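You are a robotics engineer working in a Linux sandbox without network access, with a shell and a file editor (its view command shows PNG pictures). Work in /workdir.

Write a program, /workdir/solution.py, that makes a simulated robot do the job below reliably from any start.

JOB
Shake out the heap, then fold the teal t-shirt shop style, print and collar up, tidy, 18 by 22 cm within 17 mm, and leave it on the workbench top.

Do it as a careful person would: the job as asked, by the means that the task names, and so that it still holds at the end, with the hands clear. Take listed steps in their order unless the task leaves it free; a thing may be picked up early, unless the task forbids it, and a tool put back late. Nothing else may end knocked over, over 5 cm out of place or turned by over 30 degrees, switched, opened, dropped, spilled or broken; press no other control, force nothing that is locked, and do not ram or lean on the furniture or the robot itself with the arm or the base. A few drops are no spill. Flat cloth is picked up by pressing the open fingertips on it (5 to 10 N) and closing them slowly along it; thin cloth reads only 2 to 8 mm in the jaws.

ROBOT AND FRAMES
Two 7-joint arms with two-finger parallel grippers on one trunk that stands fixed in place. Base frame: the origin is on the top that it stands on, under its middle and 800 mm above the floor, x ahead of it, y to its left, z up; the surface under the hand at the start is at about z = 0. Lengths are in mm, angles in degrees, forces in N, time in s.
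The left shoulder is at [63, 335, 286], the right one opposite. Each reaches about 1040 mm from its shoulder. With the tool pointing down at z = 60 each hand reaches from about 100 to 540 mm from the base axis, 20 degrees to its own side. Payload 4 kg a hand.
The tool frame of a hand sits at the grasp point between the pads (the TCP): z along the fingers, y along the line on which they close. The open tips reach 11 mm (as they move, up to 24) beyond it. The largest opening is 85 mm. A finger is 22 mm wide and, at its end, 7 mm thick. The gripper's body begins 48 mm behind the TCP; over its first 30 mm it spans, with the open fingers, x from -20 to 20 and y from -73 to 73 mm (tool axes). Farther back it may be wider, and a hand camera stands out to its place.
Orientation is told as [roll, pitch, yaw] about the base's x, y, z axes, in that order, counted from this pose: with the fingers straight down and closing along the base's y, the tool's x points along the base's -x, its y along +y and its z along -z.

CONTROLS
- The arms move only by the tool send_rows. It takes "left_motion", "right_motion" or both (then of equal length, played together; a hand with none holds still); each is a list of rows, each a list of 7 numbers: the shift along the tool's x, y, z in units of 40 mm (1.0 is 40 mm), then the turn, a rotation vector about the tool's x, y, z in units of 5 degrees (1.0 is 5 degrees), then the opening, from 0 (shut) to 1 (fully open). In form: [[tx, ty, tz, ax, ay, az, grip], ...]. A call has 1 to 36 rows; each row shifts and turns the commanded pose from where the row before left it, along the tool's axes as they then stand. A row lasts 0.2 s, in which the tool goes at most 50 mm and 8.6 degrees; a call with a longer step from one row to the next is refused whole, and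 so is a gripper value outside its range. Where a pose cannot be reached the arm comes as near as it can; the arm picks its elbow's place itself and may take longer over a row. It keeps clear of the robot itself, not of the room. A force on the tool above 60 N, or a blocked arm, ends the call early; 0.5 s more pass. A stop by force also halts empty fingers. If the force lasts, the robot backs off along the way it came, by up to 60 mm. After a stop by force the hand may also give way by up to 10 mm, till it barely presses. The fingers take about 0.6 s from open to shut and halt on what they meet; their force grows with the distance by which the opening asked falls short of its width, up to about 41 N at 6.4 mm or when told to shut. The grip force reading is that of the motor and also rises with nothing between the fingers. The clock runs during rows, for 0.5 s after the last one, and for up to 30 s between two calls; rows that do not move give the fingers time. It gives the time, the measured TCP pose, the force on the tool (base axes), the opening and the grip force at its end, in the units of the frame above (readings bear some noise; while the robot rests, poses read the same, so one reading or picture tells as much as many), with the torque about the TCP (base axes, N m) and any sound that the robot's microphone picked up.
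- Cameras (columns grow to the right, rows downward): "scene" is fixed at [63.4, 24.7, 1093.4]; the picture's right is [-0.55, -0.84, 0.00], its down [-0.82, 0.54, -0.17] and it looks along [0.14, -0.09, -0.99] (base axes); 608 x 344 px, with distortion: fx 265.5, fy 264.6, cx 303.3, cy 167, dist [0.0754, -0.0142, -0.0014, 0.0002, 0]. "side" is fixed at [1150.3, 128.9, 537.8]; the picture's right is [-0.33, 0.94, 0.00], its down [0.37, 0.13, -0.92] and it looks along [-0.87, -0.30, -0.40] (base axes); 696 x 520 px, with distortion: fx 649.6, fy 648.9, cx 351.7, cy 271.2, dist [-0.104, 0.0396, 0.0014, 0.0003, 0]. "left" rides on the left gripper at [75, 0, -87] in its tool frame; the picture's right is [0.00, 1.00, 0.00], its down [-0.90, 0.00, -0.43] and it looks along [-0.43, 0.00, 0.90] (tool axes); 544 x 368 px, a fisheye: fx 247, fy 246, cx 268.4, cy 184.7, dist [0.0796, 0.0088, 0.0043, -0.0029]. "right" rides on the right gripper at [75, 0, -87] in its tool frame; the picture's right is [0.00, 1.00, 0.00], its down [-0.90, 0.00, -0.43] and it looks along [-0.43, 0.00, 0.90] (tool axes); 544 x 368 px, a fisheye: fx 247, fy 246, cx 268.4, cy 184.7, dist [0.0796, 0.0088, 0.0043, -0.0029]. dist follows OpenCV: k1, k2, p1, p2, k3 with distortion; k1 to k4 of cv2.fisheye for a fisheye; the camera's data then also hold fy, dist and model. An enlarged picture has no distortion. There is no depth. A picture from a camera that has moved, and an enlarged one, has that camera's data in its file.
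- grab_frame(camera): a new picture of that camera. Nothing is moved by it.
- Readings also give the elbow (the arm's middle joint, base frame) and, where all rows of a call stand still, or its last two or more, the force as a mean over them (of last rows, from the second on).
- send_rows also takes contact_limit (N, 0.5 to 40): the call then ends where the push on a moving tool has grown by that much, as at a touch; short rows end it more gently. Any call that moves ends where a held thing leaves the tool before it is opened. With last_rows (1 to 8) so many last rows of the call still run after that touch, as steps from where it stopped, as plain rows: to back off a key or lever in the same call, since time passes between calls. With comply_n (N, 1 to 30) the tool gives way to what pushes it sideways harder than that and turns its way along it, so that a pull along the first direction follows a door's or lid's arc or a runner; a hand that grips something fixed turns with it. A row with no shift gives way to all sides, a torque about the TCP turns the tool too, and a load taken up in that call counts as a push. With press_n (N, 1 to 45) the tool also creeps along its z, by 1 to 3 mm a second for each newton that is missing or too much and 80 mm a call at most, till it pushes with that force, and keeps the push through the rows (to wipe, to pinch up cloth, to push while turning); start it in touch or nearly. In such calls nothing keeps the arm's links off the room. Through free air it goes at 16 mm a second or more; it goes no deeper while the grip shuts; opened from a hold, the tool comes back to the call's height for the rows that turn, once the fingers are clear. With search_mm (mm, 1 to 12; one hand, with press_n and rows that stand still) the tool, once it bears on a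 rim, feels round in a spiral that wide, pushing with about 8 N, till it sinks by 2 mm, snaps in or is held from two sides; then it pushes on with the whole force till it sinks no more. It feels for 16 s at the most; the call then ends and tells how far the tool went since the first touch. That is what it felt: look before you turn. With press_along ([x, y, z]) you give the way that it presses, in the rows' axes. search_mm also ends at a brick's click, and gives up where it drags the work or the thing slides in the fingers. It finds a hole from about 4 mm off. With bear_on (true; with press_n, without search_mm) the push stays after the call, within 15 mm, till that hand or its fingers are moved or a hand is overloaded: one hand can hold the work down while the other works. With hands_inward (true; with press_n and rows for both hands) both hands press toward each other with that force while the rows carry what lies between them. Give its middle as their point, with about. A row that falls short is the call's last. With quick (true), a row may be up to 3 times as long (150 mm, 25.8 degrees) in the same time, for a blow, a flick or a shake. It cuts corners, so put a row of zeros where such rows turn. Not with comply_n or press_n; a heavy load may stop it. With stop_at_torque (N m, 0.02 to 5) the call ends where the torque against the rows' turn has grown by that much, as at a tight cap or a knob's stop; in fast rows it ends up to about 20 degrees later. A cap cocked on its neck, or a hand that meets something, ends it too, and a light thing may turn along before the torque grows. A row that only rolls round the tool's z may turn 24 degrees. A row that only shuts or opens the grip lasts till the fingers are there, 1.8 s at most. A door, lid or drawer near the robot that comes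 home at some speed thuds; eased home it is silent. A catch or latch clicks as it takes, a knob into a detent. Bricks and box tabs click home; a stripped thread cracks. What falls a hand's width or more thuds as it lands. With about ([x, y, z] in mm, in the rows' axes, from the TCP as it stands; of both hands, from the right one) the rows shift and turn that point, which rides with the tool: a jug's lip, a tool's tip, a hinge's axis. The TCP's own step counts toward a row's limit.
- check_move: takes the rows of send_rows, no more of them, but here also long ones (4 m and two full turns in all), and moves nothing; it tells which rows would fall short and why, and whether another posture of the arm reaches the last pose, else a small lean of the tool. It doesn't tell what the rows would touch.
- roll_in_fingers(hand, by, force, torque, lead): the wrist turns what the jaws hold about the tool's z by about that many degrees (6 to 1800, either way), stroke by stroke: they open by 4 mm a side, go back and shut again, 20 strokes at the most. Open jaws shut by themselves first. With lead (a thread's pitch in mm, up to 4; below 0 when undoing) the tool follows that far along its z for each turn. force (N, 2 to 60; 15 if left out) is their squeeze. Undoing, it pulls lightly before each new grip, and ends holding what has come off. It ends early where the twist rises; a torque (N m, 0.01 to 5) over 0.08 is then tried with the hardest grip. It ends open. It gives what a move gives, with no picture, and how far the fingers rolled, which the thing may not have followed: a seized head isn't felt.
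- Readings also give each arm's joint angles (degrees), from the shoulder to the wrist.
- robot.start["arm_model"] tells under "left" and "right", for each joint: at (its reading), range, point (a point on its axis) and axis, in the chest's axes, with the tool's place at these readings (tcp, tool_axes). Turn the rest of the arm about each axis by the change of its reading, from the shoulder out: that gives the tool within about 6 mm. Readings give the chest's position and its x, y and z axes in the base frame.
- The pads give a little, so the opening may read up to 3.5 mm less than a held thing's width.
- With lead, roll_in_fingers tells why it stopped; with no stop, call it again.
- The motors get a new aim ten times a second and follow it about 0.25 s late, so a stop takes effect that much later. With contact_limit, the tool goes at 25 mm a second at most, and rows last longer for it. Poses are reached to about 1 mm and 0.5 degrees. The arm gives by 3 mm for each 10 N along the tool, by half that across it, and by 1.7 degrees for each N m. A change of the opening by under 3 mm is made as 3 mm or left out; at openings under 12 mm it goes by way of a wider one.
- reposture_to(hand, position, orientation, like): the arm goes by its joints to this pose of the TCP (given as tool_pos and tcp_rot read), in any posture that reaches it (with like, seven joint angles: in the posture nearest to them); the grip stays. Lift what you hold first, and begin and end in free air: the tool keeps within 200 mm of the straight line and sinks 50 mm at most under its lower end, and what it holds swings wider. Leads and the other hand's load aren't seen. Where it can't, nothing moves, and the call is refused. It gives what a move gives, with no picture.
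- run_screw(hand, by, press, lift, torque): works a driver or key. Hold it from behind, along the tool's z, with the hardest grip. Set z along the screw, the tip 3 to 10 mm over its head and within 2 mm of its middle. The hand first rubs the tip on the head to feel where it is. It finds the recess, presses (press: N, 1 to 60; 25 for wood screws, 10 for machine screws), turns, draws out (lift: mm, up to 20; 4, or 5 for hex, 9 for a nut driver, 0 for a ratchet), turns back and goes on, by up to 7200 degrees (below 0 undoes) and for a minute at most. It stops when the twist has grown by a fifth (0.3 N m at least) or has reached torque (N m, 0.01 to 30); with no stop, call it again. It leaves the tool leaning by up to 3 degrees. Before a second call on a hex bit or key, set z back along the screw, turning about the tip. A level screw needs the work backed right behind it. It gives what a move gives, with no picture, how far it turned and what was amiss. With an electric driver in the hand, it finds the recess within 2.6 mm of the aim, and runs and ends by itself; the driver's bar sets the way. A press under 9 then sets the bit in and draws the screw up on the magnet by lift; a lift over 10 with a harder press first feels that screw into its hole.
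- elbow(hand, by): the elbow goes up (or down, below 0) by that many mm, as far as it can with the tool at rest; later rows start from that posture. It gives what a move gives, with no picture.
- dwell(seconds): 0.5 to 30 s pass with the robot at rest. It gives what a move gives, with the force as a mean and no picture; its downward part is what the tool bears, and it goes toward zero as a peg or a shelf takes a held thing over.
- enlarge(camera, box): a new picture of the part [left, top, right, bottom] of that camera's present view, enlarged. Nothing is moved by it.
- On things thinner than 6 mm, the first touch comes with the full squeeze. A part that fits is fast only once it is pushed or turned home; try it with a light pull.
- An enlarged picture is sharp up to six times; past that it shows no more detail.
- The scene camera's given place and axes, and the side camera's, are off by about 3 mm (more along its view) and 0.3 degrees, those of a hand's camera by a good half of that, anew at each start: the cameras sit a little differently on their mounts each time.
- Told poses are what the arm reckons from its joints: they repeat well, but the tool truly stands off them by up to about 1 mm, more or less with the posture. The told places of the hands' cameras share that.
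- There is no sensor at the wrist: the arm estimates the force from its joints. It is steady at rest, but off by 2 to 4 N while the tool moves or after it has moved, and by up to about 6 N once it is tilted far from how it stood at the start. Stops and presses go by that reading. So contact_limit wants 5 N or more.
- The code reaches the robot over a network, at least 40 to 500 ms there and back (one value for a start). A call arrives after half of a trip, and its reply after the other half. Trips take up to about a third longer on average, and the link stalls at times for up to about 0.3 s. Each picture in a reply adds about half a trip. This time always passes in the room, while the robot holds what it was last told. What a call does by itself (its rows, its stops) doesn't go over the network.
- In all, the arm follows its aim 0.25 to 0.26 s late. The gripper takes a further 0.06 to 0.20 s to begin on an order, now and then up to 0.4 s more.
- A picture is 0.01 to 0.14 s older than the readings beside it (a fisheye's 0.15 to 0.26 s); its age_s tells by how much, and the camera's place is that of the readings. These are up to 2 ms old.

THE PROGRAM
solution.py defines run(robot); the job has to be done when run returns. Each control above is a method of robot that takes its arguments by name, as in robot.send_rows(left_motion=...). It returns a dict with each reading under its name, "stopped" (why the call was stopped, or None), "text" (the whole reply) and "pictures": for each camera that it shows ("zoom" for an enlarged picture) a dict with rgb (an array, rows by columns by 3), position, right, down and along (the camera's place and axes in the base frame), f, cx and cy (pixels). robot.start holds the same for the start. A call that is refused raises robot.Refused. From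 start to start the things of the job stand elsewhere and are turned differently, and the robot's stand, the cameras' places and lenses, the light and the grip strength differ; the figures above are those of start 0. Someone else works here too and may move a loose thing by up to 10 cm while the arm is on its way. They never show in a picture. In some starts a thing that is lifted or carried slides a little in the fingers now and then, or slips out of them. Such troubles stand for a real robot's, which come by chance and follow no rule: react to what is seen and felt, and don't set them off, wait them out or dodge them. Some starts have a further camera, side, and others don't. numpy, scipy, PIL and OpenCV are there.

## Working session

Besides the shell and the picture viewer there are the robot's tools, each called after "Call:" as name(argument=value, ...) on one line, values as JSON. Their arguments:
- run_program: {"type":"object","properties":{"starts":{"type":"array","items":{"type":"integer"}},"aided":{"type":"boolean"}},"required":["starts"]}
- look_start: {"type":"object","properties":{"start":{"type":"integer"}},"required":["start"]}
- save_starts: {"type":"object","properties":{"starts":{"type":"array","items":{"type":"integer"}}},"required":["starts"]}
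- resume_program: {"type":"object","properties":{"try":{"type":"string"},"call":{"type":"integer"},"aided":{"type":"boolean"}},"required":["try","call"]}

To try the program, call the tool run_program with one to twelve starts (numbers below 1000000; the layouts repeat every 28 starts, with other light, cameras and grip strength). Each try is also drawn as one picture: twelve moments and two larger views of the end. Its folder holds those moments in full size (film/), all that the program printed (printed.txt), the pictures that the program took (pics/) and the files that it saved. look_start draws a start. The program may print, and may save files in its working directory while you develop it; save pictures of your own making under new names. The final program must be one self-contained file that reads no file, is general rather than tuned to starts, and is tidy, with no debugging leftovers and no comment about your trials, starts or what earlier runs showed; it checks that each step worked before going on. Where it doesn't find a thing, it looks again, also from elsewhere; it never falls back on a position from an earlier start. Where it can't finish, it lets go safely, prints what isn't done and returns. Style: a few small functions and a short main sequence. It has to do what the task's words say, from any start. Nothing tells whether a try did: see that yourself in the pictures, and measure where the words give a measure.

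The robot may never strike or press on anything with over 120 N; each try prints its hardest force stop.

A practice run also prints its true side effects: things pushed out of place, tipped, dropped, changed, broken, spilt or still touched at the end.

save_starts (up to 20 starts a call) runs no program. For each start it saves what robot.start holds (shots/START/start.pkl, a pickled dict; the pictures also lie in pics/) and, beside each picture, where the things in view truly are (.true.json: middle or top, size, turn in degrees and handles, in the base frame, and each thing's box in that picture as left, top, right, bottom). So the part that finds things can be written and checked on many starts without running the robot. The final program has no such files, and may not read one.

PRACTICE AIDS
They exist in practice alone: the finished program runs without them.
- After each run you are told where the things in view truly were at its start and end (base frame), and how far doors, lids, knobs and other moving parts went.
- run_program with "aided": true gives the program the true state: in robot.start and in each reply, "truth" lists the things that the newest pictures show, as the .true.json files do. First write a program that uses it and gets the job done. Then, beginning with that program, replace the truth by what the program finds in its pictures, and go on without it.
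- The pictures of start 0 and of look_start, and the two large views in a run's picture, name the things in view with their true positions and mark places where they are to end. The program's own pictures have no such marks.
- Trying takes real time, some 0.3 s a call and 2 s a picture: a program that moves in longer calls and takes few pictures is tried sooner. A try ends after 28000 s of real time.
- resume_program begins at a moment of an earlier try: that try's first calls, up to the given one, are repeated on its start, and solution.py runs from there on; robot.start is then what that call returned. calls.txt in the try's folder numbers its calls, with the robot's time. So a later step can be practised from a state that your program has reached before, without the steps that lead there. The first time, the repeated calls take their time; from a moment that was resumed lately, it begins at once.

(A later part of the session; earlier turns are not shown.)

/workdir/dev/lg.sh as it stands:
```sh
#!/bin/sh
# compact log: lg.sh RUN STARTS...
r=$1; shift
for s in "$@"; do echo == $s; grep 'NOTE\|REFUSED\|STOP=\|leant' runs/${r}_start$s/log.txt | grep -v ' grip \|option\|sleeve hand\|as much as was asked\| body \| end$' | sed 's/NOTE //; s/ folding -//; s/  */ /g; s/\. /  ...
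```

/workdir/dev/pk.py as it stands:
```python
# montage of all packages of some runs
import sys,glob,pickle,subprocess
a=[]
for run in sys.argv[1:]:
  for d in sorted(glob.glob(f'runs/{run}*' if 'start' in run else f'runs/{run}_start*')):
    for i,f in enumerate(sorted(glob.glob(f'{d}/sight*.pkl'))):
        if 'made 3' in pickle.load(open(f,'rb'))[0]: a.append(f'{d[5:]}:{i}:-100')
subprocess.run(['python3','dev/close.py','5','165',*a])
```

Call:
run_program(starts=[140,142,143,144,145,146,147,149,150,151,156,157])

```text
start 140: the program ran to its end; ended at 347 s after 110 calls; force stops 0; side effects: none; picture: runs/018_start140/film.png
truly, at the start (base frame, mm): workbench top top [11.0, -46.0, 0.0], turned 135.0 degrees; teal t-shirt middle [549.0, -244.0, 32.0], its own corners (two of the hem, then the upper outer ends) [[594.0, -179.0, 1.0], [555.0, -241.0, 1.0], [440.0, -222.0, 1.0], [643.0, -248.0, 1.0]], the middle of its top edge [479.0, -296.0, 5.0], 21% lying open; test block middle [527.0, -520.0, 34.0], turned 123.0 degrees; short bolt middle [425.0, -623.0, 70.0], turned 143.0 degrees; test block middle [435.0, -640.0, 34.0], turned 143.0 degrees; bench scale tare button middle [646.0, -588.0, 19.0], slid to -0.0 (shut 0.0, open 2.0)
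truly, at the end (base frame, mm): workbench top top [11.0, -46.0, 0.0], turned 135.0 degrees; teal t-shirt middle [409.0, -277.0, 14.0], its own corners (two of the hem, then the upper outer ends) [[457.0, -335.0, 10.0], [405.0, -358.0, 12.0], [364.0, -300.0, 22.0], [483.0, -271.0, 9.0]], the middle of its top edge [469.0, -385.0, 2.0], 28% lying open; sash bolt middle [192.0, -790.0, 236.0], slid to -0.0 (shut 0.0, open 22.0); short bolt middle [425.0, -623.0, 70.0], turned 143.0 degrees; test block middle [435.0, -640.0, 34.0], turned 143.0 degrees
truly, parts that move: bench scale tare button slides from 0 (shut) to 2 (open) mm: -0 at the start, -0 to -0 on the way, -0 at the end; sash bolt slides from 0 (shut) to 22 (open) mm: -0 at the start, -0 to -0 on the way, -0 at the end; sash lever turns from 0 (shut) to 80 (open) degrees: -0 at the start, -0 to -0 on the way, -0 at the end; gauge slider slides from 0 (shut) to 130 (open) mm: 0 at the start, 0 to 0 on the way, 0 at the end; vise release button slides from 0 (shut) to 6 (open) mm: -0 at the start, -0 to -0 on the way, -0 at the end; vise jaw slides from 0 (shut) to 97 (open) mm: 61.6 at the start, 61.6 to 61.6 on the way, 61.6 at the end; vise handle turns from 0 (shut) to 360 (open) degrees: 0 at the start, 0 to 0 on the way, 0 at the end
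Folded to 184 by 228 mm.

start 142: the program ran to its end; ended at 567 s after 188 calls; force stops 0; side effects: none; picture: runs/018_start142/film.png
truly, at the start (base frame, mm): workbench top top [378.0, 414.0, 0.0], turned 45.0 degrees; teal t-shirt middle [123.0, -67.0, 32.0], its own corners (two of the hem, then the upper outer ends) [[180.0, -122.0, 1.0], [125.0, -74.0, 1.0], [162.0, 36.0, 1.0], [104.0, -160.0, 1.0]], the middle of its top edge [83.0, 10.0, 5.0], 21% lying open; parts bin middle [339.0, 596.0, 38.0], turned 43.0 degrees; vise release button middle [182.0, 557.0, 48.0], slid to -0.0 (shut 0.0, open 6.0)
truly, at the end (base frame, mm): workbench top top [378.0, 414.0, 0.0], turned 45.0 degrees; teal t-shirt middle [356.0, 294.0, 14.0], its own corners (two of the hem, then the upper outer ends) [[379.0, 377.0, 9.0], [420.0, 350.0, 12.0], [421.0, 212.0, 14.0], [332.0, 350.0, 11.0]], the middle of its top edge [421.0, 387.0, 2.0], 27% lying open; long bolt middle [86.0, 517.0, 89.0], turned 45.0 degrees; vise release button middle [182.0, 557.0, 48.0], slid to -0.0 (shut 0.0, open 6.0); parts bin middle [339.0, 596.0, 38.0], turned 43.0 degrees; vise handle middle [227.0, 671.0, 47.0], turned to 0.0 degrees (shut 0.0, open 360.0)
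truly, parts that move: vise release button slides from 0 (shut) to 6 (open) mm: -0 at the start, -0 to -0 on the way, -0 at the end; bench scale tare button slides from 0 (shut) to 2 (open) mm: -0 at the start, -0 to -0 on the way, -0 at the end; vise handle turns from 0 (shut) to 360 (open) degrees: 0 at the start, 0 to 0 on the way, 0 at the end; vise jaw slides from 0 (shut) to 97 (open) mm: 61.6 at the start, 61.6 to 61.6 on the way, 61.6 at the end; sash bolt slides from 0 (shut) to 22 (open) mm: -0 at the start, -0 to -0 on the way, -0 at the end; sash lever turns from 0 (shut) to 80 (open) degrees: -0 at the start, -0 to -0 on the way, -0 at the end
Folded to 187 by 217 mm.

start 143: the program ran to its end; ended at 331 s after 110 calls; force stops 0; side effects: none; picture: runs/018_start143/film.png
truly, at the start (base frame, mm): workbench top top [11.0, -46.0, 0.0], turned 135.0 degrees; teal t-shirt middle [582.0, -325.0, 32.0], its own corners (two of the hem, then the upper outer ends) [[654.0, -291.0, 1.0], [589.0, -326.0, 1.0], [499.0, -252.0, 1.0], [662.0, -376.0, 1.0]], the middle of its top edge [495.0, -335.0, 5.0], 21% lying open; test block middle [527.0, -520.0, 34.0], turned 123.0 degrees; short bolt middle [425.0, -623.0, 70.0], turned 143.0 degrees; bench scale tare button middle [646.0, -588.0, 19.0], slid to -0.0 (shut 0.0, open 2.0); test block middle [435.0, -640.0, 34.0], turned 143.0 degrees; bench scale middle [624.0, -688.0, 9.0], turned 135.0 degrees; gauge slider middle [419.0, -908.0, 202.0], slid to 0.0 (shut 0.0, open 130.0); height gauge middle [454.0, -875.0, 147.0], turned 135.0 degrees; sash bolt middle [192.0, -790.0, 236.0], slid to -0.0 (shut 0.0, open 22.0)
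truly, at the end (base frame, mm): workbench top top [11.0, -46.0, 0.0], turned 135.0 degrees; teal t-shirt middle [355.0, -309.0, 14.0], its own corners (two of the hem, then the upper outer ends) [[407.0, -375.0, 12.0], [363.0, -388.0, 8.0], [294.0, -345.0, 12.0], [456.0, -281.0, 5.0]], the middle of its top edge [381.0, -419.0, 2.0], 27% lying open; sash bolt middle [192.0, -790.0, 236.0], slid to -0.0 (shut 0.0, open 22.0); short bolt middle [425.0, -623.0, 70.0], turned 143.0 degrees; sash lever middle [213.0, -806.0, 117.0], turned to -0.0 degrees (shut 0.0, open 80.0)
truly, parts that move: bench scale tare button slides from 0 (shut) to 2 (open) mm: -0 at the start, -0 to -0 on the way, -0 at the end; gauge slider slides from 0 (shut) to 130 (open) mm: 0 at the start, 0 to 0 on the way, 0 at the end; sash bolt slides from 0 (shut) to 22 (open) mm: -0 at the start, -0 to -0 on the way, -0 at the end; vise release button slides from 0 (shut) to 6 (open) mm: -0 at the start, -0 to -0 on the way, -0 at the end; sash lever turns from 0 (shut) to 80 (open) degrees: -0 at the start, -0 to -0 on the way, -0 at the end; vise jaw slides from 0 (shut) to 97 (open) mm: 61.6 at the start, 61.6 to 61.6 on the way, 61.6 at the end; vise handle turns from 0 (shut) to 360 (open) degrees: 0 at the start, 0 to 0 on the way, 0 at the end
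Folded to 191 by 221 mm.

start 144: the program ran to its end; ended at 427 s after 130 calls; force stops 0; side effects: none; picture: runs/018_start144/film.png
truly, at the start (base frame, mm): workbench top top [-60.0, 25.0, 0.0], turned 135.0 degrees; teal t-shirt middle [496.0, -242.0, 32.0], its own corners (two of the hem, then the upper outer ends) [[540.0, -176.0, 1.0], [502.0, -239.0, 1.0], [387.0, -222.0, 1.0], [590.0, -244.0, 1.0]], the middle of its top edge [427.0, -296.0, 5.0], 20% lying open; test block middle [456.0, -449.0, 34.0], turned 123.0 degrees; bench scale tare button middle [576.0, -518.0, 19.0], slid to -0.0 (shut 0.0, open 2.0); short bolt middle [355.0, -553.0, 70.0], turned 143.0 degrees; test block middle [364.0, -569.0, 34.0], turned 143.0 degrees; bench scale middle [554.0, -617.0, 9.0], turned 135.0 degrees
truly, at the end (base frame, mm): workbench top top [-60.0, 25.0, 0.0], turned 135.0 degrees; teal t-shirt middle [276.0, -1.0, 14.0], its own corners (two of the hem, then the upper outer ends) [[191.0, 39.0, 8.0], [242.0, 61.0, 7.0], [285.0, 79.0, 15.0], [252.0, -92.0, 15.0]], the middle of its top edge [182.0, 77.0, 2.0], 26% lying open
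truly, parts that move: bench scale tare button slides from 0 (shut) to 2 (open) mm: -0 at the start, -0 to -0 on the way, -0 at the end; sash bolt slides from 0 (shut) to 22 (open) mm: -0 at the start, -0 to -0 on the way, -0 at the end; gauge slider slides from 0 (shut) to 130 (open) mm: 0 at the start, 0 to 0 on the way, 0 at the end; sash lever turns from 0 (shut) to 80 (open) degrees: -0 at the start, -0 to -0 on the way, -0 at the end; vise release button slides from 0 (shut) to 6 (open) mm: -0 at the start, -0 to -0 on the way, -0 at the end; vise jaw slides from 0 (shut) to 97 (open) mm: 61.6 at the start, 61.6 to 61.6 on the way, 61.6 at the end; vise handle turns from 0 (shut) to 360 (open) degrees: 0 at the start, 0 to 0 on the way, 0 at the end
Folded to 174 by 224 mm.

start 145: the program ran to its end; ended at 694 s after 223 calls; force stops 0; side effects: none; picture: runs/018_start145/film.png
truly, at the start (base frame, mm): workbench top top [11.0, -46.0, 0.0], turned 135.0 degrees; teal t-shirt middle [586.0, -296.0, 32.0], its own corners (two of the hem, then the upper outer ends) [[633.0, -232.0, 1.0], [593.0, -293.0, 1.0], [478.0, -271.0, 1.0], [680.0, -303.0, 1.0]], the middle of its top edge [514.0, -346.0, 5.0], 21% lying open; short bolt middle [425.0, -623.0, 70.0], turned 143.0 degrees; test block middle [527.0, -520.0, 34.0], turned 123.0 degrees; test block middle [435.0, -640.0, 34.0], turned 143.0 degrees; bench scale tare button middle [646.0, -588.0, 19.0], slid to -0.0 (shut 0.0, open 2.0); sash bolt middle [192.0, -790.0, 236.0], slid to -0.0 (shut 0.0, open 22.0); bench scale middle [624.0, -688.0, 9.0], turned 135.0 degrees
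truly, at the end (base frame, mm): workbench top top [11.0, -46.0, 0.0], turned 135.0 degrees; teal t-shirt middle [429.0, -269.0, 13.0], its own corners (two of the hem, then the upper outer ends) [[471.0, -320.0, 9.0], [428.0, -353.0, 13.0], [421.0, -297.0, 8.0], [491.0, -279.0, 13.0]], the middle of its top edge [492.0, -368.0, 2.0], 28% lying open; short bolt middle [425.0, -623.0, 70.0], turned 143.0 degrees; sash bolt middle [192.0, -790.0, 236.0], slid to -0.0 (shut 0.0, open 22.0); test block middle [527.0, -520.0, 34.0], turned 123.0 degrees; test block middle [435.0, -640.0, 34.0], turned 143.0 degrees
truly, parts that move: bench scale tare button slides from 0 (shut) to 2 (open) mm: -0 at the start, -0 to -0 on the way, -0 at the end; sash bolt slides from 0 (shut) to 22 (open) mm: -0 at the start, -0 to -0 on the way, -0 at the end; vise release button slides from 0 (shut) to 6 (open) mm: -0 at the start, -0 to -0 on the way, -0 at the end; sash lever turns from 0 (shut) to 80 (open) degrees: -0 at the start, -0 to -0 on the way, -0 at the end; vise jaw slides from 0 (shut) to 97 (open) mm: 61.6 at the start, 61.6 to 61.6 on the way, 61.6 at the end; vise handle turns from 0 (shut) to 360 (open) degrees: 0 at the start, 0 to 0 on the way, 0 at the end; gauge slider slides from 0 (shut) to 130 (open) mm: 0 at the start, 0 to 0 on the way, 0 at the end
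The folds did not come out tidy.
Folded to 182 by 224 mm.

start 146: the program ran to its end; ended at 371 s after 112 calls; force stops 0; side effects: none; picture: runs/018_start146/film.png
truly, at the start (base frame, mm): workbench top top [275.0, 240.0, 0.0], turned -90.0 degrees; teal t-shirt middle [77.0, 850.0, 32.0], its own corners (two of the hem, then the upper outer ends) [[-2.0, 856.0, 1.0], [71.0, 854.0, 1.0], [113.0, 745.0, 1.0], [34.0, 934.0, 1.0]], the middle of its top edge [157.0, 815.0, 5.0], 21% lying open; long bolt middle [555.0, 374.0, 89.0], turned -90.0 degrees; test block middle [563.0, 391.0, 43.0], turned -90.0 degrees; vise jaw middle [564.0, 346.0, 33.0], slid to 61.6 (shut 0.0, open 97.0); parts bin middle [432.0, 139.0, 38.0], turned -92.0 degrees; vise release button middle [516.0, 277.0, 48.0], slid to -0.0 (shut 0.0, open 6.0); vise handle middle [564.0, 164.0, 47.0], turned to 0.0 degrees (shut 0.0, open 360.0); parts bin middle [364.0, -340.0, 38.0], turned -90.0 degrees; dowel pin middle [222.0, -329.0, 31.0], turned -90.0 degrees; medium bolt middle [414.0, -353.0, 8.0], turned -179.0 degrees
truly, at the end (base frame, mm): workbench top top [275.0, 240.0, 0.0], turned -90.0 degrees; teal t-shirt middle [185.0, 110.0, 16.0], its own corners (two of the hem, then the upper outer ends) [[140.0, 175.0, 6.0], [195.0, 178.0, 9.0], [233.0, 118.0, 23.0], [118.0, 107.0, 13.0]], the middle of its top edge [151.0, 227.0, 2.0], 27% lying open; long bolt middle [555.0, 374.0, 89.0], turned -90.0 degrees; vise release button middle [516.0, 277.0, 48.0], slid to -0.0 (shut 0.0, open 6.0); parts bin middle [432.0, 139.0, 38.0], turned -92.0 degrees; vise handle middle [564.0, 164.0, 47.0], turned to 0.0 degrees (shut 0.0, open 360.0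); vise jaw middle [564.0, 346.0, 33.0], slid to 61.6 (shut 0.0, open 97.0); test block middle [563.0, 391.0, 43.0], turned -90.0 degrees
truly, parts that move: vise jaw slides from 0 (shut) to 97 (open) mm: 61.6 at the start, 61.6 to 61.6 on the way, 61.6 at the end; vise release button slides from 0 (shut) to 6 (open) mm: -0 at the start, -0 to -0 on the way, -0 at the end; vise handle turns from 0 (shut) to 360 (open) degrees: 0 at the start, 0 to 0 on the way, 0 at the end; bench scale tare button slides from 0 (shut) to 2 (open) mm: -0 at the start, -0 to -0 on the way, -0 at the end; silver housing bushing slides from 0 (shut) to 12 (open) mm: 0 at the start, 0 to 0 on the way, 0 at the end
Folded to 177 by 222 mm.

start 147: the program ran to its end; ended at 885 s after 263 calls; force stops 0; side effects: none; picture: runs/018_start147/film.png
truly, at the start (base frame, mm): workbench top top [-60.0, 25.0, 0.0], turned 135.0 degrees; teal t-shirt middle [511.0, -254.0, 32.0], its own corners (two of the hem, then the upper outer ends) [[557.0, -189.0, 1.0], [518.0, -250.0, 1.0], [403.0, -230.0, 1.0], [605.0, -259.0, 1.0]], the middle of its top edge [440.0, -304.0, 5.0], 21% lying open; test block middle [456.0, -449.0, 34.0], turned 123.0 degrees; short bolt middle [355.0, -553.0, 70.0], turned 143.0 degrees; test block middle [364.0, -569.0, 34.0], turned 143.0 degrees; bench scale tare button middle [576.0, -518.0, 19.0], slid to -0.0 (shut 0.0, open 2.0); bench scale middle [554.0, -617.0, 9.0], turned 135.0 degrees
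truly, at the end (base frame, mm): workbench top top [-60.0, 25.0, 0.0], turned 135.0 degrees; teal t-shirt middle [450.0, -212.0, 14.0], its own corners (two of the hem, then the upper outer ends) [[514.0, -244.0, 12.0], [483.0, -287.0, 6.0], [407.0, -260.0, 10.0], [523.0, -173.0, 12.0]], the middle of its top edge [517.0, -301.0, 2.0], 26% lying open; short bolt middle [355.0, -553.0, 70.0], turned 143.0 degrees; test block middle [456.0, -449.0, 34.0], turned 123.0 degrees; test block middle [364.0, -569.0, 34.0], turned 143.0 degrees
truly, parts that move: bench scale tare button slides from 0 (shut) to 2 (open) mm: -0 at the start, -0 to -0 on the way, -0 at the end; sash bolt slides from 0 (shut) to 22 (open) mm: -0 at the start, -0 to -0 on the way, -0 at the end; gauge slider slides from 0 (shut) to 130 (open) mm: 0 at the start, 0 to 0 on the way, 0 at the end; sash lever turns from 0 (shut) to 80 (open) degrees: -0 at the start, -0 to -0 on the way, -0 at the end; vise release button slides from 0 (shut) to 6 (open) mm: -0 at the start, -0 to -0 on the way, -0 at the end; vise jaw slides from 0 (shut) to 97 (open) mm: 61.6 at the start, 61.6 to 61.6 on the way, 61.6 at the end; vise handle turns from 0 (shut) to 360 (open) degrees: 0 at the start, 0 to 0 on the way, 0 at the end
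The folds did not come out tidy.
Folded to 175 by 222 mm.

start 149: the program ran to its end; ended at 451 s after 153 calls; force stops 0; side effects: none; picture: runs/018_start149/film.png
truly, at the start (base frame, mm): workbench top top [275.0, 190.0, 0.0], turned -90.0 degrees; teal t-shirt middle [47.0, 808.0, 32.0], its own corners (two of the hem, then the upper outer ends) [[-31.0, 793.0, 1.0], [40.0, 810.0, 1.0], [109.0, 716.0, 1.0], [-18.0, 877.0, 1.0]], the middle of its top edge [133.0, 796.0, 5.0], 21% lying open; long bolt middle [555.0, 324.0, 89.0], turned -90.0 degrees; parts bin middle [432.0, 89.0, 38.0], turned -92.0 degrees; test block middle [563.0, 341.0, 43.0], turned -90.0 degrees; vise handle middle [564.0, 114.0, 47.0], turned to 0.0 degrees (shut 0.0, open 360.0); vise jaw middle [564.0, 296.0, 33.0], slid to 61.6 (shut 0.0, open 97.0); vise release button middle [516.0, 227.0, 48.0], slid to -0.0 (shut 0.0, open 6.0)
truly, at the end (base frame, mm): workbench top top [275.0, 190.0, 0.0], turned -90.0 degrees; teal t-shirt middle [222.0, 123.0, 14.0], its own corners (two of the hem, then the upper outer ends) [[175.0, 187.0, 9.0], [243.0, 205.0, 14.0], [199.0, 117.0, 20.0], [158.0, 155.0, 12.0]], the middle of its top edge [207.0, 237.0, 2.0], 27% lying open; long bolt middle [555.0, 324.0, 89.0], turned -90.0 degrees; vise release button middle [516.0, 227.0, 48.0], slid to -0.0 (shut 0.0, open 6.0); test block middle [563.0, 341.0, 43.0], turned -90.0 degrees; vise jaw middle [564.0, 296.0, 33.0], slid to 61.6 (shut 0.0, open 97.0); parts bin middle [432.0, 89.0, 38.0], turned -92.0 degrees
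truly, parts that move: vise handle turns from 0 (shut) to 360 (open) degrees: 0 at the start, 0 to 0 on the way, 0 at the end; vise jaw slides from 0 (shut) to 97 (open) mm: 61.6 at the start, 61.6 to 61.6 on the way, 61.6 at the end; vise release button slides from 0 (shut) to 6 (open) mm: -0 at the start, -0 to -0 on the way, -0 at the end; bench scale tare button slides from 0 (shut) to 2 (open) mm: -0 at the start, -0 to -0 on the way, -0 at the end; sash bolt slides from 0 (shut) to 22 (open) mm: -0 at the start, -0 to -0 on the way, -0 at the end; silver housing bushing slides from 0 (shut) to 12 (open) mm: 0 at the start, 0 to 0 on the way, 0 at the end
Folded to 181 by 222 mm.

start 150: the program ran to its end; ended at 326 s after 109 calls; force stops 0; side effects: none; picture: runs/018_start150/film.png
truly, at the start (base frame, mm): workbench top top [-60.0, 25.0, 0.0], turned 135.0 degrees; teal t-shirt middle [481.0, -174.0, 32.0], its own corners (two of the hem, then the upper outer ends) [[521.0, -105.0, 1.0], [487.0, -170.0, 1.0], [371.0, -160.0, 1.0], [575.0, -170.0, 1.0]], the middle of its top edge [415.0, -231.0, 5.0], 21% lying open; test block middle [456.0, -449.0, 34.0], turned 123.0 degrees; short bolt middle [355.0, -553.0, 70.0], turned 143.0 degrees; bench scale tare button middle [576.0, -518.0, 19.0], slid to -0.0 (shut 0.0, open 2.0); test block middle [364.0, -569.0, 34.0], turned 143.0 degrees
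truly, at the end (base frame, mm): workbench top top [-60.0, 25.0, 0.0], turned 135.0 degrees; teal t-shirt middle [455.0, -230.0, 14.0], its own corners (two of the hem, then the upper outer ends) [[520.0, -257.0, 13.0], [474.0, -301.0, 10.0], [481.0, -222.0, 17.0], [451.0, -276.0, 15.0]], the middle of its top edge [533.0, -320.0, 2.0], 28% lying open; short bolt middle [355.0, -553.0, 70.0], turned 143.0 degrees; test block middle [456.0, -449.0, 34.0], turned 123.0 degrees; test block middle [364.0, -569.0, 34.0], turned 143.0 degrees
truly, parts that move: bench scale tare button slides from 0 (shut) to 2 (open) mm: -0 at the start, -0 to -0 on the way, -0 at the end; sash bolt slides from 0 (shut) to 22 (open) mm: -0 at the start, -0 to -0 on the way, -0 at the end; gauge slider slides from 0 (shut) to 130 (open) mm: 0 at the start, 0 to 0 on the way, 0 at the end; sash lever turns from 0 (shut) to 80 (open) degrees: -0 at the start, -0 to -0 on the way, -0 at the end; vise release button slides from 0 (shut) to 6 (open) mm: -0 at the start, -0 to -0 on the way, -0 at the end; vise jaw slides from 0 (shut) to 97 (open) mm: 61.6 at the start, 61.6 to 61.6 on the way, 61.6 at the end; vise handle turns from 0 (shut) to 360 (open) degrees: 0 at the start, 0 to 0 on the way, 0 at the end
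Folded to 184 by 226 mm.

start 151: the program ran to its end; ended at 355 s after 109 calls; force stops 0; side effects: none; picture: runs/018_start151/film.png
truly, at the start (base frame, mm): workbench top top [-60.0, 25.0, 0.0], turned 135.0 degrees; teal t-shirt middle [519.0, -224.0, 32.0], its own corners (two of the hem, then the upper outer ends) [[582.0, -175.0, 1.0], [527.0, -223.0, 1.0], [422.0, -171.0, 1.0], [608.0, -256.0, 1.0]], the middle of its top edge [437.0, -253.0, 5.0], 21% lying open; test block middle [456.0, -449.0, 34.0], turned 123.0 degrees; short bolt middle [355.0, -553.0, 70.0], turned 143.0 degrees; test block middle [364.0, -569.0, 34.0], turned 143.0 degrees; bench scale tare button middle [576.0, -518.0, 19.0], slid to -0.0 (shut 0.0, open 2.0); bench scale middle [554.0, -617.0, 9.0], turned 135.0 degrees
truly, at the end (base frame, mm): workbench top top [-60.0, 25.0, 0.0], turned 135.0 degrees; teal t-shirt middle [266.0, -11.0, 15.0], its own corners (two of the hem, then the upper outer ends) [[183.0, 23.0, 9.0], [215.0, 49.0, 8.0], [274.0, 45.0, 15.0], [236.0, -69.0, 10.0]], the middle of its top edge [184.0, 63.0, 4.0], 26% lying open
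truly, parts that move: bench scale tare button slides from 0 (shut) to 2 (open) mm: -0 at the start, -0 to -0 on the way, -0 at the end; sash bolt slides from 0 (shut) to 22 (open) mm: -0 at the start, -0 to -0 on the way, -0 at the end; gauge slider slides from 0 (shut) to 130 (open) mm: 0 at the start, 0 to 0 on the way, 0 at the end; sash lever turns from 0 (shut) to 80 (open) degrees: -0 at the start, -0 to -0 on the way, -0 at the end; vise release button slides from 0 (shut) to 6 (open) mm: -0 at the start, -0 to -0 on the way, -0 at the end; vise jaw slides from 0 (shut) to 97 (open) mm: 61.6 at the start, 61.6 to 61.6 on the way, 61.6 at the end; vise handle turns from 0 (shut) to 360 (open) degrees: 0 at the start, 0 to 0 on the way, 0 at the end
Folded to 176 by 217 mm.

start 156: the program ran to its end; ended at 381 s after 131 calls; force stops 0; side effects: none; picture: runs/018_start156/film.png
truly, at the start (base frame, mm): workbench top top [187.0, 11.0, 0.0], turned -135.0 degrees; teal t-shirt middle [368.0, 545.0, 32.0], its own corners (two of the hem, then the upper outer ends) [[307.0, 596.0, 1.0], [365.0, 552.0, 1.0], [336.0, 439.0, 1.0], [380.0, 639.0, 1.0]], the middle of its top edge [413.0, 471.0, 5.0], 21% lying open; long bolt middle [480.0, -93.0, 89.0], turned -135.0 degrees; test block middle [661.0, 527.0, 34.0], turned -147.0 degrees; vise release button middle [384.0, -133.0, 48.0], slid to -0.0 (shut 0.0, open 6.0); test block middle [498.0, -86.0, 43.0], turned -135.0 degrees; vise jaw middle [467.0, -119.0, 33.0], slid to 61.6 (shut 0.0, open 97.0); short bolt middle [765.0, 425.0, 70.0], turned -127.0 degrees; bench scale tare button middle [730.0, 646.0, 19.0], slid to -0.0 (shut 0.0, open 2.0); parts bin middle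 [227.0, -172.0, 38.0], turned -137.0 degrees; vise handle middle [338.0, -247.0, 47.0], turned to 0.0 degrees (shut 0.0, open 360.0); test block middle [781.0, 435.0, 34.0], turned -127.0 degrees; bench scale middle [829.0, 624.0, 9.0], turned -135.0 degrees
truly, at the end (base frame, mm): workbench top top [187.0, 11.0, 0.0], turned -135.0 degrees; teal t-shirt middle [397.0, 428.0, 15.0], its own corners (two of the hem, then the upper outer ends) [[374.0, 522.0, 12.0], [420.0, 502.0, 8.0], [430.0, 463.0, 15.0], [388.0, 390.0, 5.0]], the middle of its top edge [418.0, 542.0, 2.0], 27% lying open
truly, parts that move: vise release button slides from 0 (shut) to 6 (open) mm: -0 at the start, -0 to -0 on the way, -0 at the end; vise jaw slides from 0 (shut) to 97 (open) mm: 61.6 at the start, 61.6 to 61.6 on the way, 61.6 at the end; bench scale tare button slides from 0 (shut) to 2 (open) mm: -0 at the start, -0 to -0 on the way, -0 at the end; vise handle turns from 0 (shut) to 360 (open) degrees: 0 at the start, 0 to 0 on the way, 0 at the end; sash bolt slides from 0 (shut) to 22 (open) mm: -0 at the start, -0 to -0 on the way, -0 at the end; gauge slider slides from 0 (shut) to 130 (open) mm: 0 at the start, 0 to 0 on the way, 0 at the end; sash lever turns from 0 (shut) to 80 (open) degrees: -0 at the start, -0 to -0 on the way, -0 at the end
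Folded to 178 by 211 mm.

start 157: the program ran to its end; ended at 432 s after 140 calls; force stops 0; side effects: none; picture: runs/018_start157/film.png
truly, at the start (base frame, mm): workbench top top [225.0, 240.0, 0.0], turned -90.0 degrees; teal t-shirt middle [45.0, 836.0, 32.0], its own corners (two of the hem, then the upper outer ends) [[-34.0, 836.0, 1.0], [39.0, 840.0, 1.0], [90.0, 735.0, 1.0], [-5.0, 916.0, 1.0]], the middle of its top edge [128.0, 809.0, 5.0], 21% lying open; parts bin middle [382.0, 139.0, 38.0], turned -92.0 degrees; vise handle middle [514.0, 164.0, 47.0], turned to 0.0 degrees (shut 0.0, open 360.0); long bolt middle [505.0, 374.0, 89.0], turned -90.0 degrees; vise release button middle [465.0, 277.0, 48.0], slid to -0.0 (shut 0.0, open 6.0); test block middle [513.0, 391.0, 43.0], turned -90.0 degrees; vise jaw middle [514.0, 346.0, 33.0], slid to 61.6 (shut 0.0, open 97.0); sash bolt middle [623.0, 894.0, 236.0], slid to -0.0 (shut 0.0, open 22.0)
truly, at the end (base frame, mm): workbench top top [225.0, 240.0, 0.0], turned -90.0 degrees; teal t-shirt middle [182.0, 144.0, 14.0], its own corners (two of the hem, then the upper outer ends) [[126.0, 193.0, 9.0], [189.0, 232.0, 9.0], [233.0, 159.0, 14.0], [123.0, 169.0, 14.0]], the middle of its top edge [141.0, 251.0, 2.0], 28% lying open; long bolt middle [505.0, 374.0, 89.0], turned -90.0 degrees; vise release button middle [465.0, 277.0, 48.0], slid to -0.0 (shut 0.0, open 6.0); parts bin middle [382.0, 139.0, 38.0], turned -92.0 degrees; vise handle middle [514.0, 164.0, 47.0], turned to 0.0 degrees (shut 0.0, open 360.0); vise jaw middle [514.0, 346.0, 33.0], slid to 61.6 (shut 0.0, open 97.0); test block middle [513.0, 391.0, 43.0], turned -90.0 degrees
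truly, parts that move: vise handle turns from 0 (shut) to 360 (open) degrees: 0 at the start, 0 to 0 on the way, 0 at the end; vise release button slides from 0 (shut) to 6 (open) mm: -0 at the start, -0 to -0 on the way, -0 at the end; vise jaw slides from 0 (shut) to 97 (open) mm: 61.6 at the start, 61.6 to 61.6 on the way, 61.6 at the end; sash bolt slides from 0 (shut) to 22 (open) mm: -0 at the start, -0 to -0 on the way, -0 at the end; bench scale tare button slides from 0 (shut) to 2 (open) mm: -0 at the start, -0 to -0 on the way, -0 at the end; silver housing bushing slides from 0 (shut) to 12 (open) mm: 0 at the start, 0 to 0 on the way, 0 at the end
Folded to 187 by 222 mm.
```

```bash
cd /workdir; rm -f v/a.png; python3 dev/pk.py 018; python3 dev/t50.py 018 | cut -c1-150; grep -h "shaded" runs/018_start*/log.txt | awk '{printf "%s ", $NF}'
```

```text
018 140 [183. 433.] -> [184. 228.] f0.93 s 7 | w 2.7/5.7 g 44/ 8 Fz 8/11 -> 2.7/3.4 g 44/43 Fz 2/2 sep 148 calls 4
018 142 [172. 439.] -> [187. 217.] f0.91 s 1 | w 6.5/1.7 g 10/29 Fz 8/8 -> 4.8/1.7 g 30/30 Fz 2/0 sep 143 calls 4
018 143 [175. 433.] -> [191. 221.] f0.86 s 6 | w 5.2/6.0 g  7/ 9 Fz 6/7 -> 4.8/3.6 g  6/30 Fz 3/0 sep 150 calls 4
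018 144 [176. 438.] -> [174. 224.] f0.92 s 7 | w 3.4/6.1 g 30/ 5 Fz 5/8 -> 3.4/3.0 g 30/30 Fz 3/2 sep 145 calls 3
018 145 [182. 433.] -> [187. 227.] f0.87 s13 | w 6.4/6.4 g  3/ 5 Fz 9/8 -> 3.2/3.5 g 26/26 Fz 2/1 sep 146 calls 4
018 145 [182. 432.] -> [182. 224.] f0.90 s 7 | w 3.2/6.1 g 27/ 4 Fz 8/7 -> 3.2/3.2 g 27/27 Fz 0/1 sep 154 calls 4
018 146 [174. 429.] -> [177. 222.] f0.88 s 3 | w 5.3/5.9 g  7/ 4 Fz 5/13 -> 5.0/3.6 g  5/38 Fz -1/-0 sep 133 calls 3
018 147 [169. 444.] -> [173. 220.] f0.90 s13 | w 5.5/4.8 g  6/ 3 Fz 5/11 -> 5.5/2.1 g  5/29 Fz 3/3 sep 146 calls 4
018 147 [175. 432.] -> [175. 222.] f0.92 s 5 | w 2.3/6.4 g 28/ 6 Fz 10/10 -> 2.3/5.5 g 29/ 4 Fz 4/0 sep 149 calls 4
018 149 [182. 430.] -> [181. 222.] f0.92 s 9 | w 5.6/6.4 g  6/ 7 Fz 8/13 -> 3.2/3.2 g 44/44 Fz 2/3 sep 137 calls 3
018 150 [181. 426.] -> [184. 226.] f0.93 s 6 | w 7.2/7.7 g  4/ 3 Fz 8/7 -> 3.6/3.6 g 24/20 Fz -0/4 sep 156 calls 3
018 151 [171. 436.] -> [176. 217.] f0.93 s 8 | w 5.6/2.6 g  6/30 Fz 4/8 -> 3.3/2.6 g 29/30 Fz 1/2 sep 150 calls 3
018 156 [180. 432.] -> [178. 211.] f0.93 s 0 | w 5.3/5.9 g  6/ 8 Fz 7/6 -> 4.4/3.5 g  4/27 Fz 0/3 sep 145 calls 4
018 157 [183. 429.] -> [187. 222.] f0.89 s 8 | w 6.8/6.0 g  7/ 8 Fz 6/7 -> 6.0/4.0 g  5/28 Fz 2/1 sep 134 calls 3
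0.021 0.024 0.039 0.029 0.023 0.033 0.044 0.055 0.020 0.007 0.040 0.021 
```

View /workdir/v/a.png

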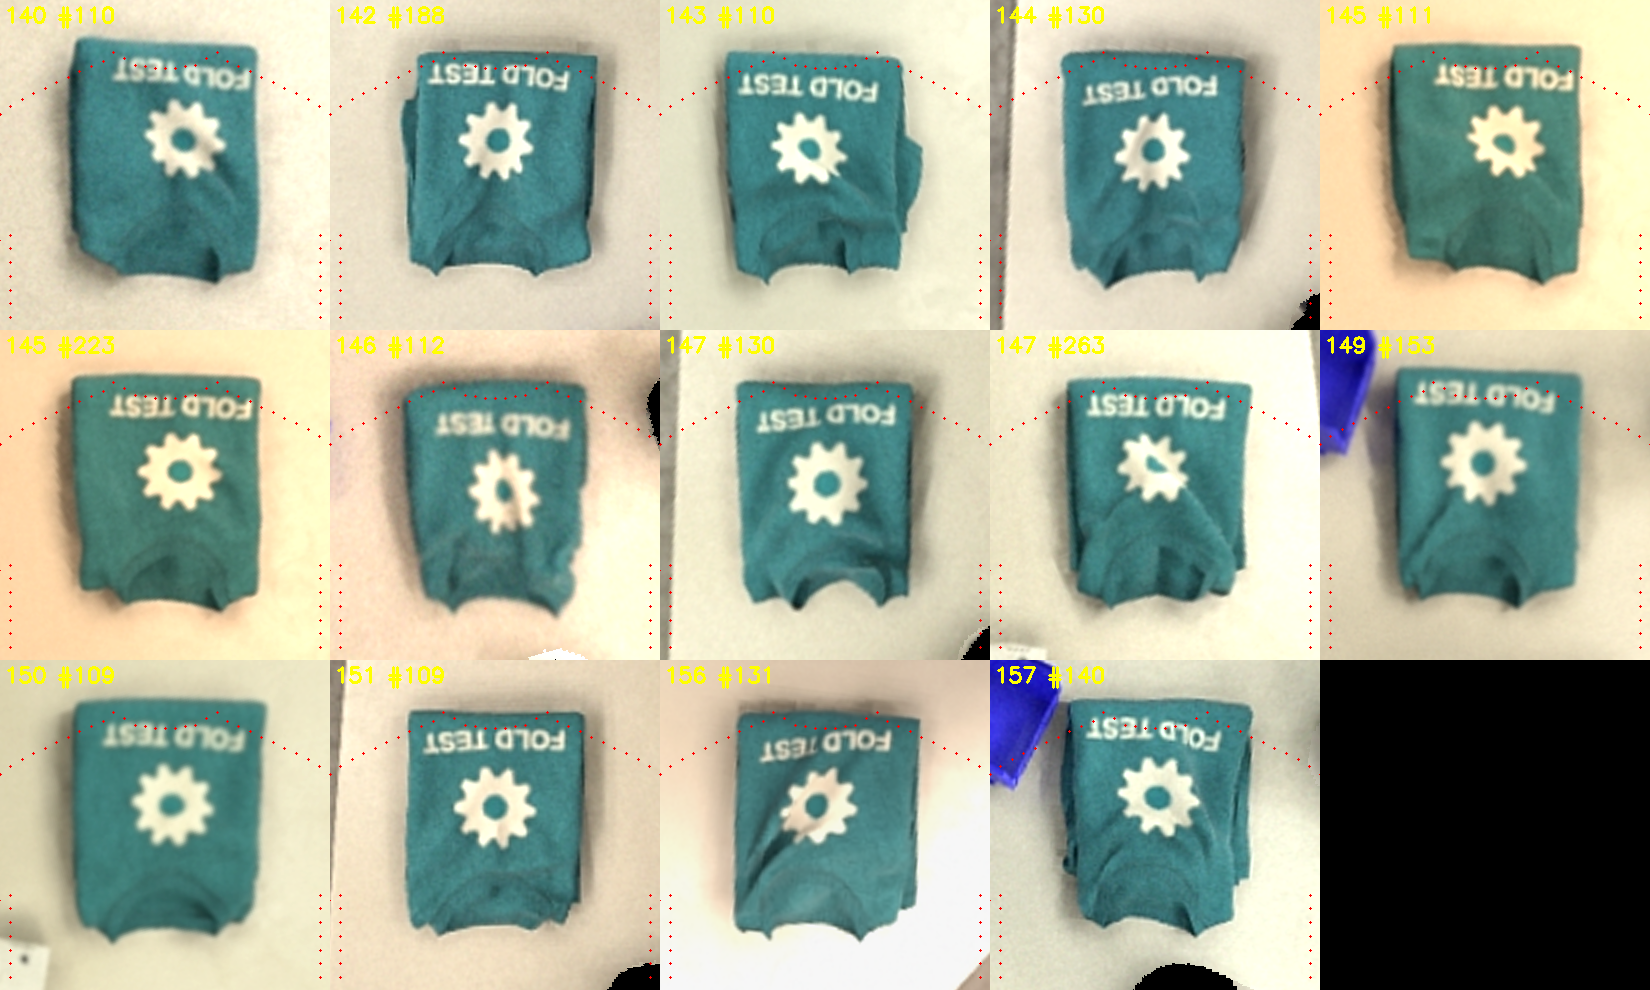

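```bash
cd /workdir && sh dev/lg.sh 018 142 144 147 149 156 | grep -v "spread \|fold cost\|chosen" | cut -c1-130; cat dev/t28.py
```

```text
== 142
#12 t=22.9 area 28484 share 0.21 print 0 []
#30 t=94.2 area 47328 share 0.37 print 68 ['tip']
#49 t=149.1 area 71532 share 0.46 print 4044 ['ends']
#65 t=201.6 area 38712 share 0.26 print 0 ['tip']
#84 t=253.9 area 100932 share 0.68 print 40 ['ends']
#103 t=307.6 area 133508 share 0.76 print 6148 ['hem']
#124 t=364.7 area 94048 share 0.61 print 0 ['cuffs']
#143 t=419.4 area 133364 share 0.76 print 0 ready
#157 t=472.9 rect [292 436] made 1 bounds [[-193.0, -422.0], [99.0, 13.0]] fill 0.83 print 0 frame [190 6 149] tidy True
#171 t=519.9 rect [172 439] made 2 bounds [[-86.0, -426.0], [86.0, 13.0]] fill 0.94 print 0 frame [178 13 148] tidy True
#188 t=566.5 rect [187 217] made 3 bounds [[-94.0, -204.0], [94.0, 13.0]] fill 0.91 print 6748 frame [318 217 151] tidy True
#188 t=566.5 shaded 0.024
== 144
#12 t=27.8 area 26244 share 0.21 print 12 []
#27 t=86.6 area 53000 share 0.29 print 1112 ['tip']
#47 t=143.7 area 91364 share 0.56 print 6084 ['ends']
#67 t=214.0 area 93808 share 0.59 print 0 ['cuffs']
#86 t=271.2 area 134828 share 0.82 print 0 ready
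#100 t=323.7 rect [319 429] made 1 bounds [[-84.0, -418.0], [235.0, 11.0]] fill 0.76 print 0 frame [ 510 -237 223] tidy True
#114 t=372.7 rect [176 438] made 2 bounds [[-88.0, -425.0], [88.0, 13.0]] fill 0.94 print 0 frame [ 515 -237 226] tidy True
#130 t=426.8 rect [174 224] made 3 bounds [[-87.0, -211.0], [87.0, 13.0]] fill 0.92 print 6916 frame [336 -58 227] tidy True
#130 t=426.8 shaded 0.029
== 147
#12 t=21.4 area 27336 share 0.19 print 0 []
#27 t=84.9 area 51964 share 0.31 print 1264 ['tip']
#47 t=141.9 area 94348 share 0.57 print 6032 ['ends']
#67 t=208.0 area 95784 share 0.55 print 0 ['cuffs']
#85 t=269.1 area 137816 share 0.80 print 0 ready
#99 t=323.8 rect [330 441] made 1 bounds [[-91.0, -426.0], [239.0, 15.0]] fill 0.75 print 0 frame [ 506 -241 226] tidy True
#113 t=375.9 rect [169 444] made 2 bounds [[-84.0, -431.0], [84.0, 13.0]] fill 0.94 print 0 frame [ 511 -240 226] tidy True
#130 t=435.3 rect [173 220] made 3 bounds [[-86.0, -207.0], [86.0, 13.0]] fill 0.90 print 7120 frame [335 -62 227] tidy False
#130 t=435.3 area 34208 share 0.25 print 7120 []
#145 t=488.9 area 37932 share 0.27 print 0 ['tip']
#160 t=544.2 area 45488 share 0.35 print 1344 ['tip']
#180 t=607.0 area 87232 share 0.52 print 0 ['ends']
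#199 t=676.7 area 115296 share 0.72 print 0 ['cuffs']
#218 t=734.0 area 133900 share 0.79 print 0 ready
#232 t=787.1 rect [319 428] made 1 bounds [[-229.0, -420.0], [89.0, 7.0]] fill 0.78 print 0 frame [236 49 39] tidy True
#246 t=834.9 rect [175 432] made 2 bounds [[-87.0, -419.0], [87.0, 13.0]] fill 0.95 print 0 frame [241 48 38] tidy True
#263 t=883.7 rect [175 222] made 3 bounds [[-87.0, -209.0], [87.0, 13.0]] fill 0.92 print 6836 frame [ 395 -142 39] tidy True
#263 t=883.7 shaded 0.044
== 149
#18 t=31.5 area 36620 share 0.30 print 52 []
#35 t=103.1 area 45800 share 0.27 print 156 ['tip']
#54 t=158.1 area 93420 share 0.49 print 5620 ['ends']
#74 t=211.8 area 97144 share 0.62 print 0 ['cuffs']
#94 t=270.7 area 133672 share 0.74 print 0 ready
#108 t=326.3 rect [284 433] made 1 bounds [[-85.0, -422.0], [198.0, 12.0]] fill 0.82 print 0 frame [ 264 -216 196] tidy True
#122 t=358.8 rect [322 427] made 1 bounds [[-92.0, -419.0], [230.0, 8.0]] fill 0.76 print 0 frame [ 333 -200 199] tidy True
#138 t=399.1 rect [182 430] made 2 bounds [[-91.0, -417.0], [91.0, 13.0]] fill 0.93 print 0 frame [ 316 -201 196] tidy True
#153 t=450.9 rect [181 222] made 3 bounds [[-90.0, -209.0], [90.0, 13.0]] fill 0.92 print 7492 frame [245 39 195] tidy True
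#153 t=450.9 shaded 0.055
== 156
#12 t=27.0 area 26244 share 0.19 print 20 []
#29 t=88.1 area 52636 share 0.32 print 892 ['tip']
#47 t=142.7 area 91088 share 0.57 print 6016 ['ends']
#66 t=193.1 area 94472 share 0.63 print 0 ['cuffs']
#86 t=245.2 area 134544 share 0.88 print 0 ready
#100 t=293.9 rect [325 438] made 1 bounds [[-85.0, -425.0], [240.0, 13.0]] fill 0.73 print 0 frame [366 92 175] tidy True
#114 t=336.3 rect [180 432] made 2 bounds [[-90.0, -419.0], [90.0, 13.0]] fill 0.92 print 0 frame [344 98 171] tidy True
#131 t=380.1 rect [178 211] made 3 bounds [[-89.0, -198.0], [89.0, 13.0]] fill 0.93 print 4808 frame [394 346 177] tidy True
#131 t=380.1 shaded 0.040
# planned and actual creases
from sights import *
import re
Y=(-60,-110,-200,-300,-390)
def edges(s,frame):
    r=within(frame,s.rim); return np.array([[f(r[np.abs(r[:,1]-y)<5,0]) for y in Y] for f in (np.min,np.max)])
for run in sys.argv[1:]:
    via={int(m[0]):eval(m[1]) for m in re.findall(r'NOTE #(\d+) \S+ fold cost \d+ own \d+ via (.*)',open(f'runs/{run}/log.txt').read())}
    S=[sight_of(f) for f in sorted(glob.glob(f'runs/{run}/sight*.pkl'))[-8:]]
    for a,b in zip(S,S[1:]):
        if a[5] not in via or 'made 2' in a[2] or 'made 3' in b[2] or 'rect' not in b[2]: continue
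        v=np.array(sorted(via[a[5]],key=lambda p:-p[0][1])); side=np.sign(v[0,0,0]); pull=abs(v[0,1,0]-v[0,0,0]); e=edges(b[0],b[3]); crease=abs(v[1,1,0]+v[1,2,0]-side*9)/2-pull
        if 'made 1' in b[2]:
            moved=side*within(a[3],place(b[3],[(0,-110),(0,-390)]))[:,0]
            print(run[4:].ljust(8),'1st pull',pull,'grips',np.abs(v[:,0,0]),v[1,0,1],'moved',moved.round(),'crease',crease,'got',(side*e[int(side>0)]).round())
        else:
            e0=edges(a[0],a[3]); print(run[4:].ljust(8),'   2nd grips',np.abs(v[:,0,0]),v[1,0,1],'planned width',(crease-side*e0[int(side<0)]).round(),'got',(e[1]-e[0]).round())
```

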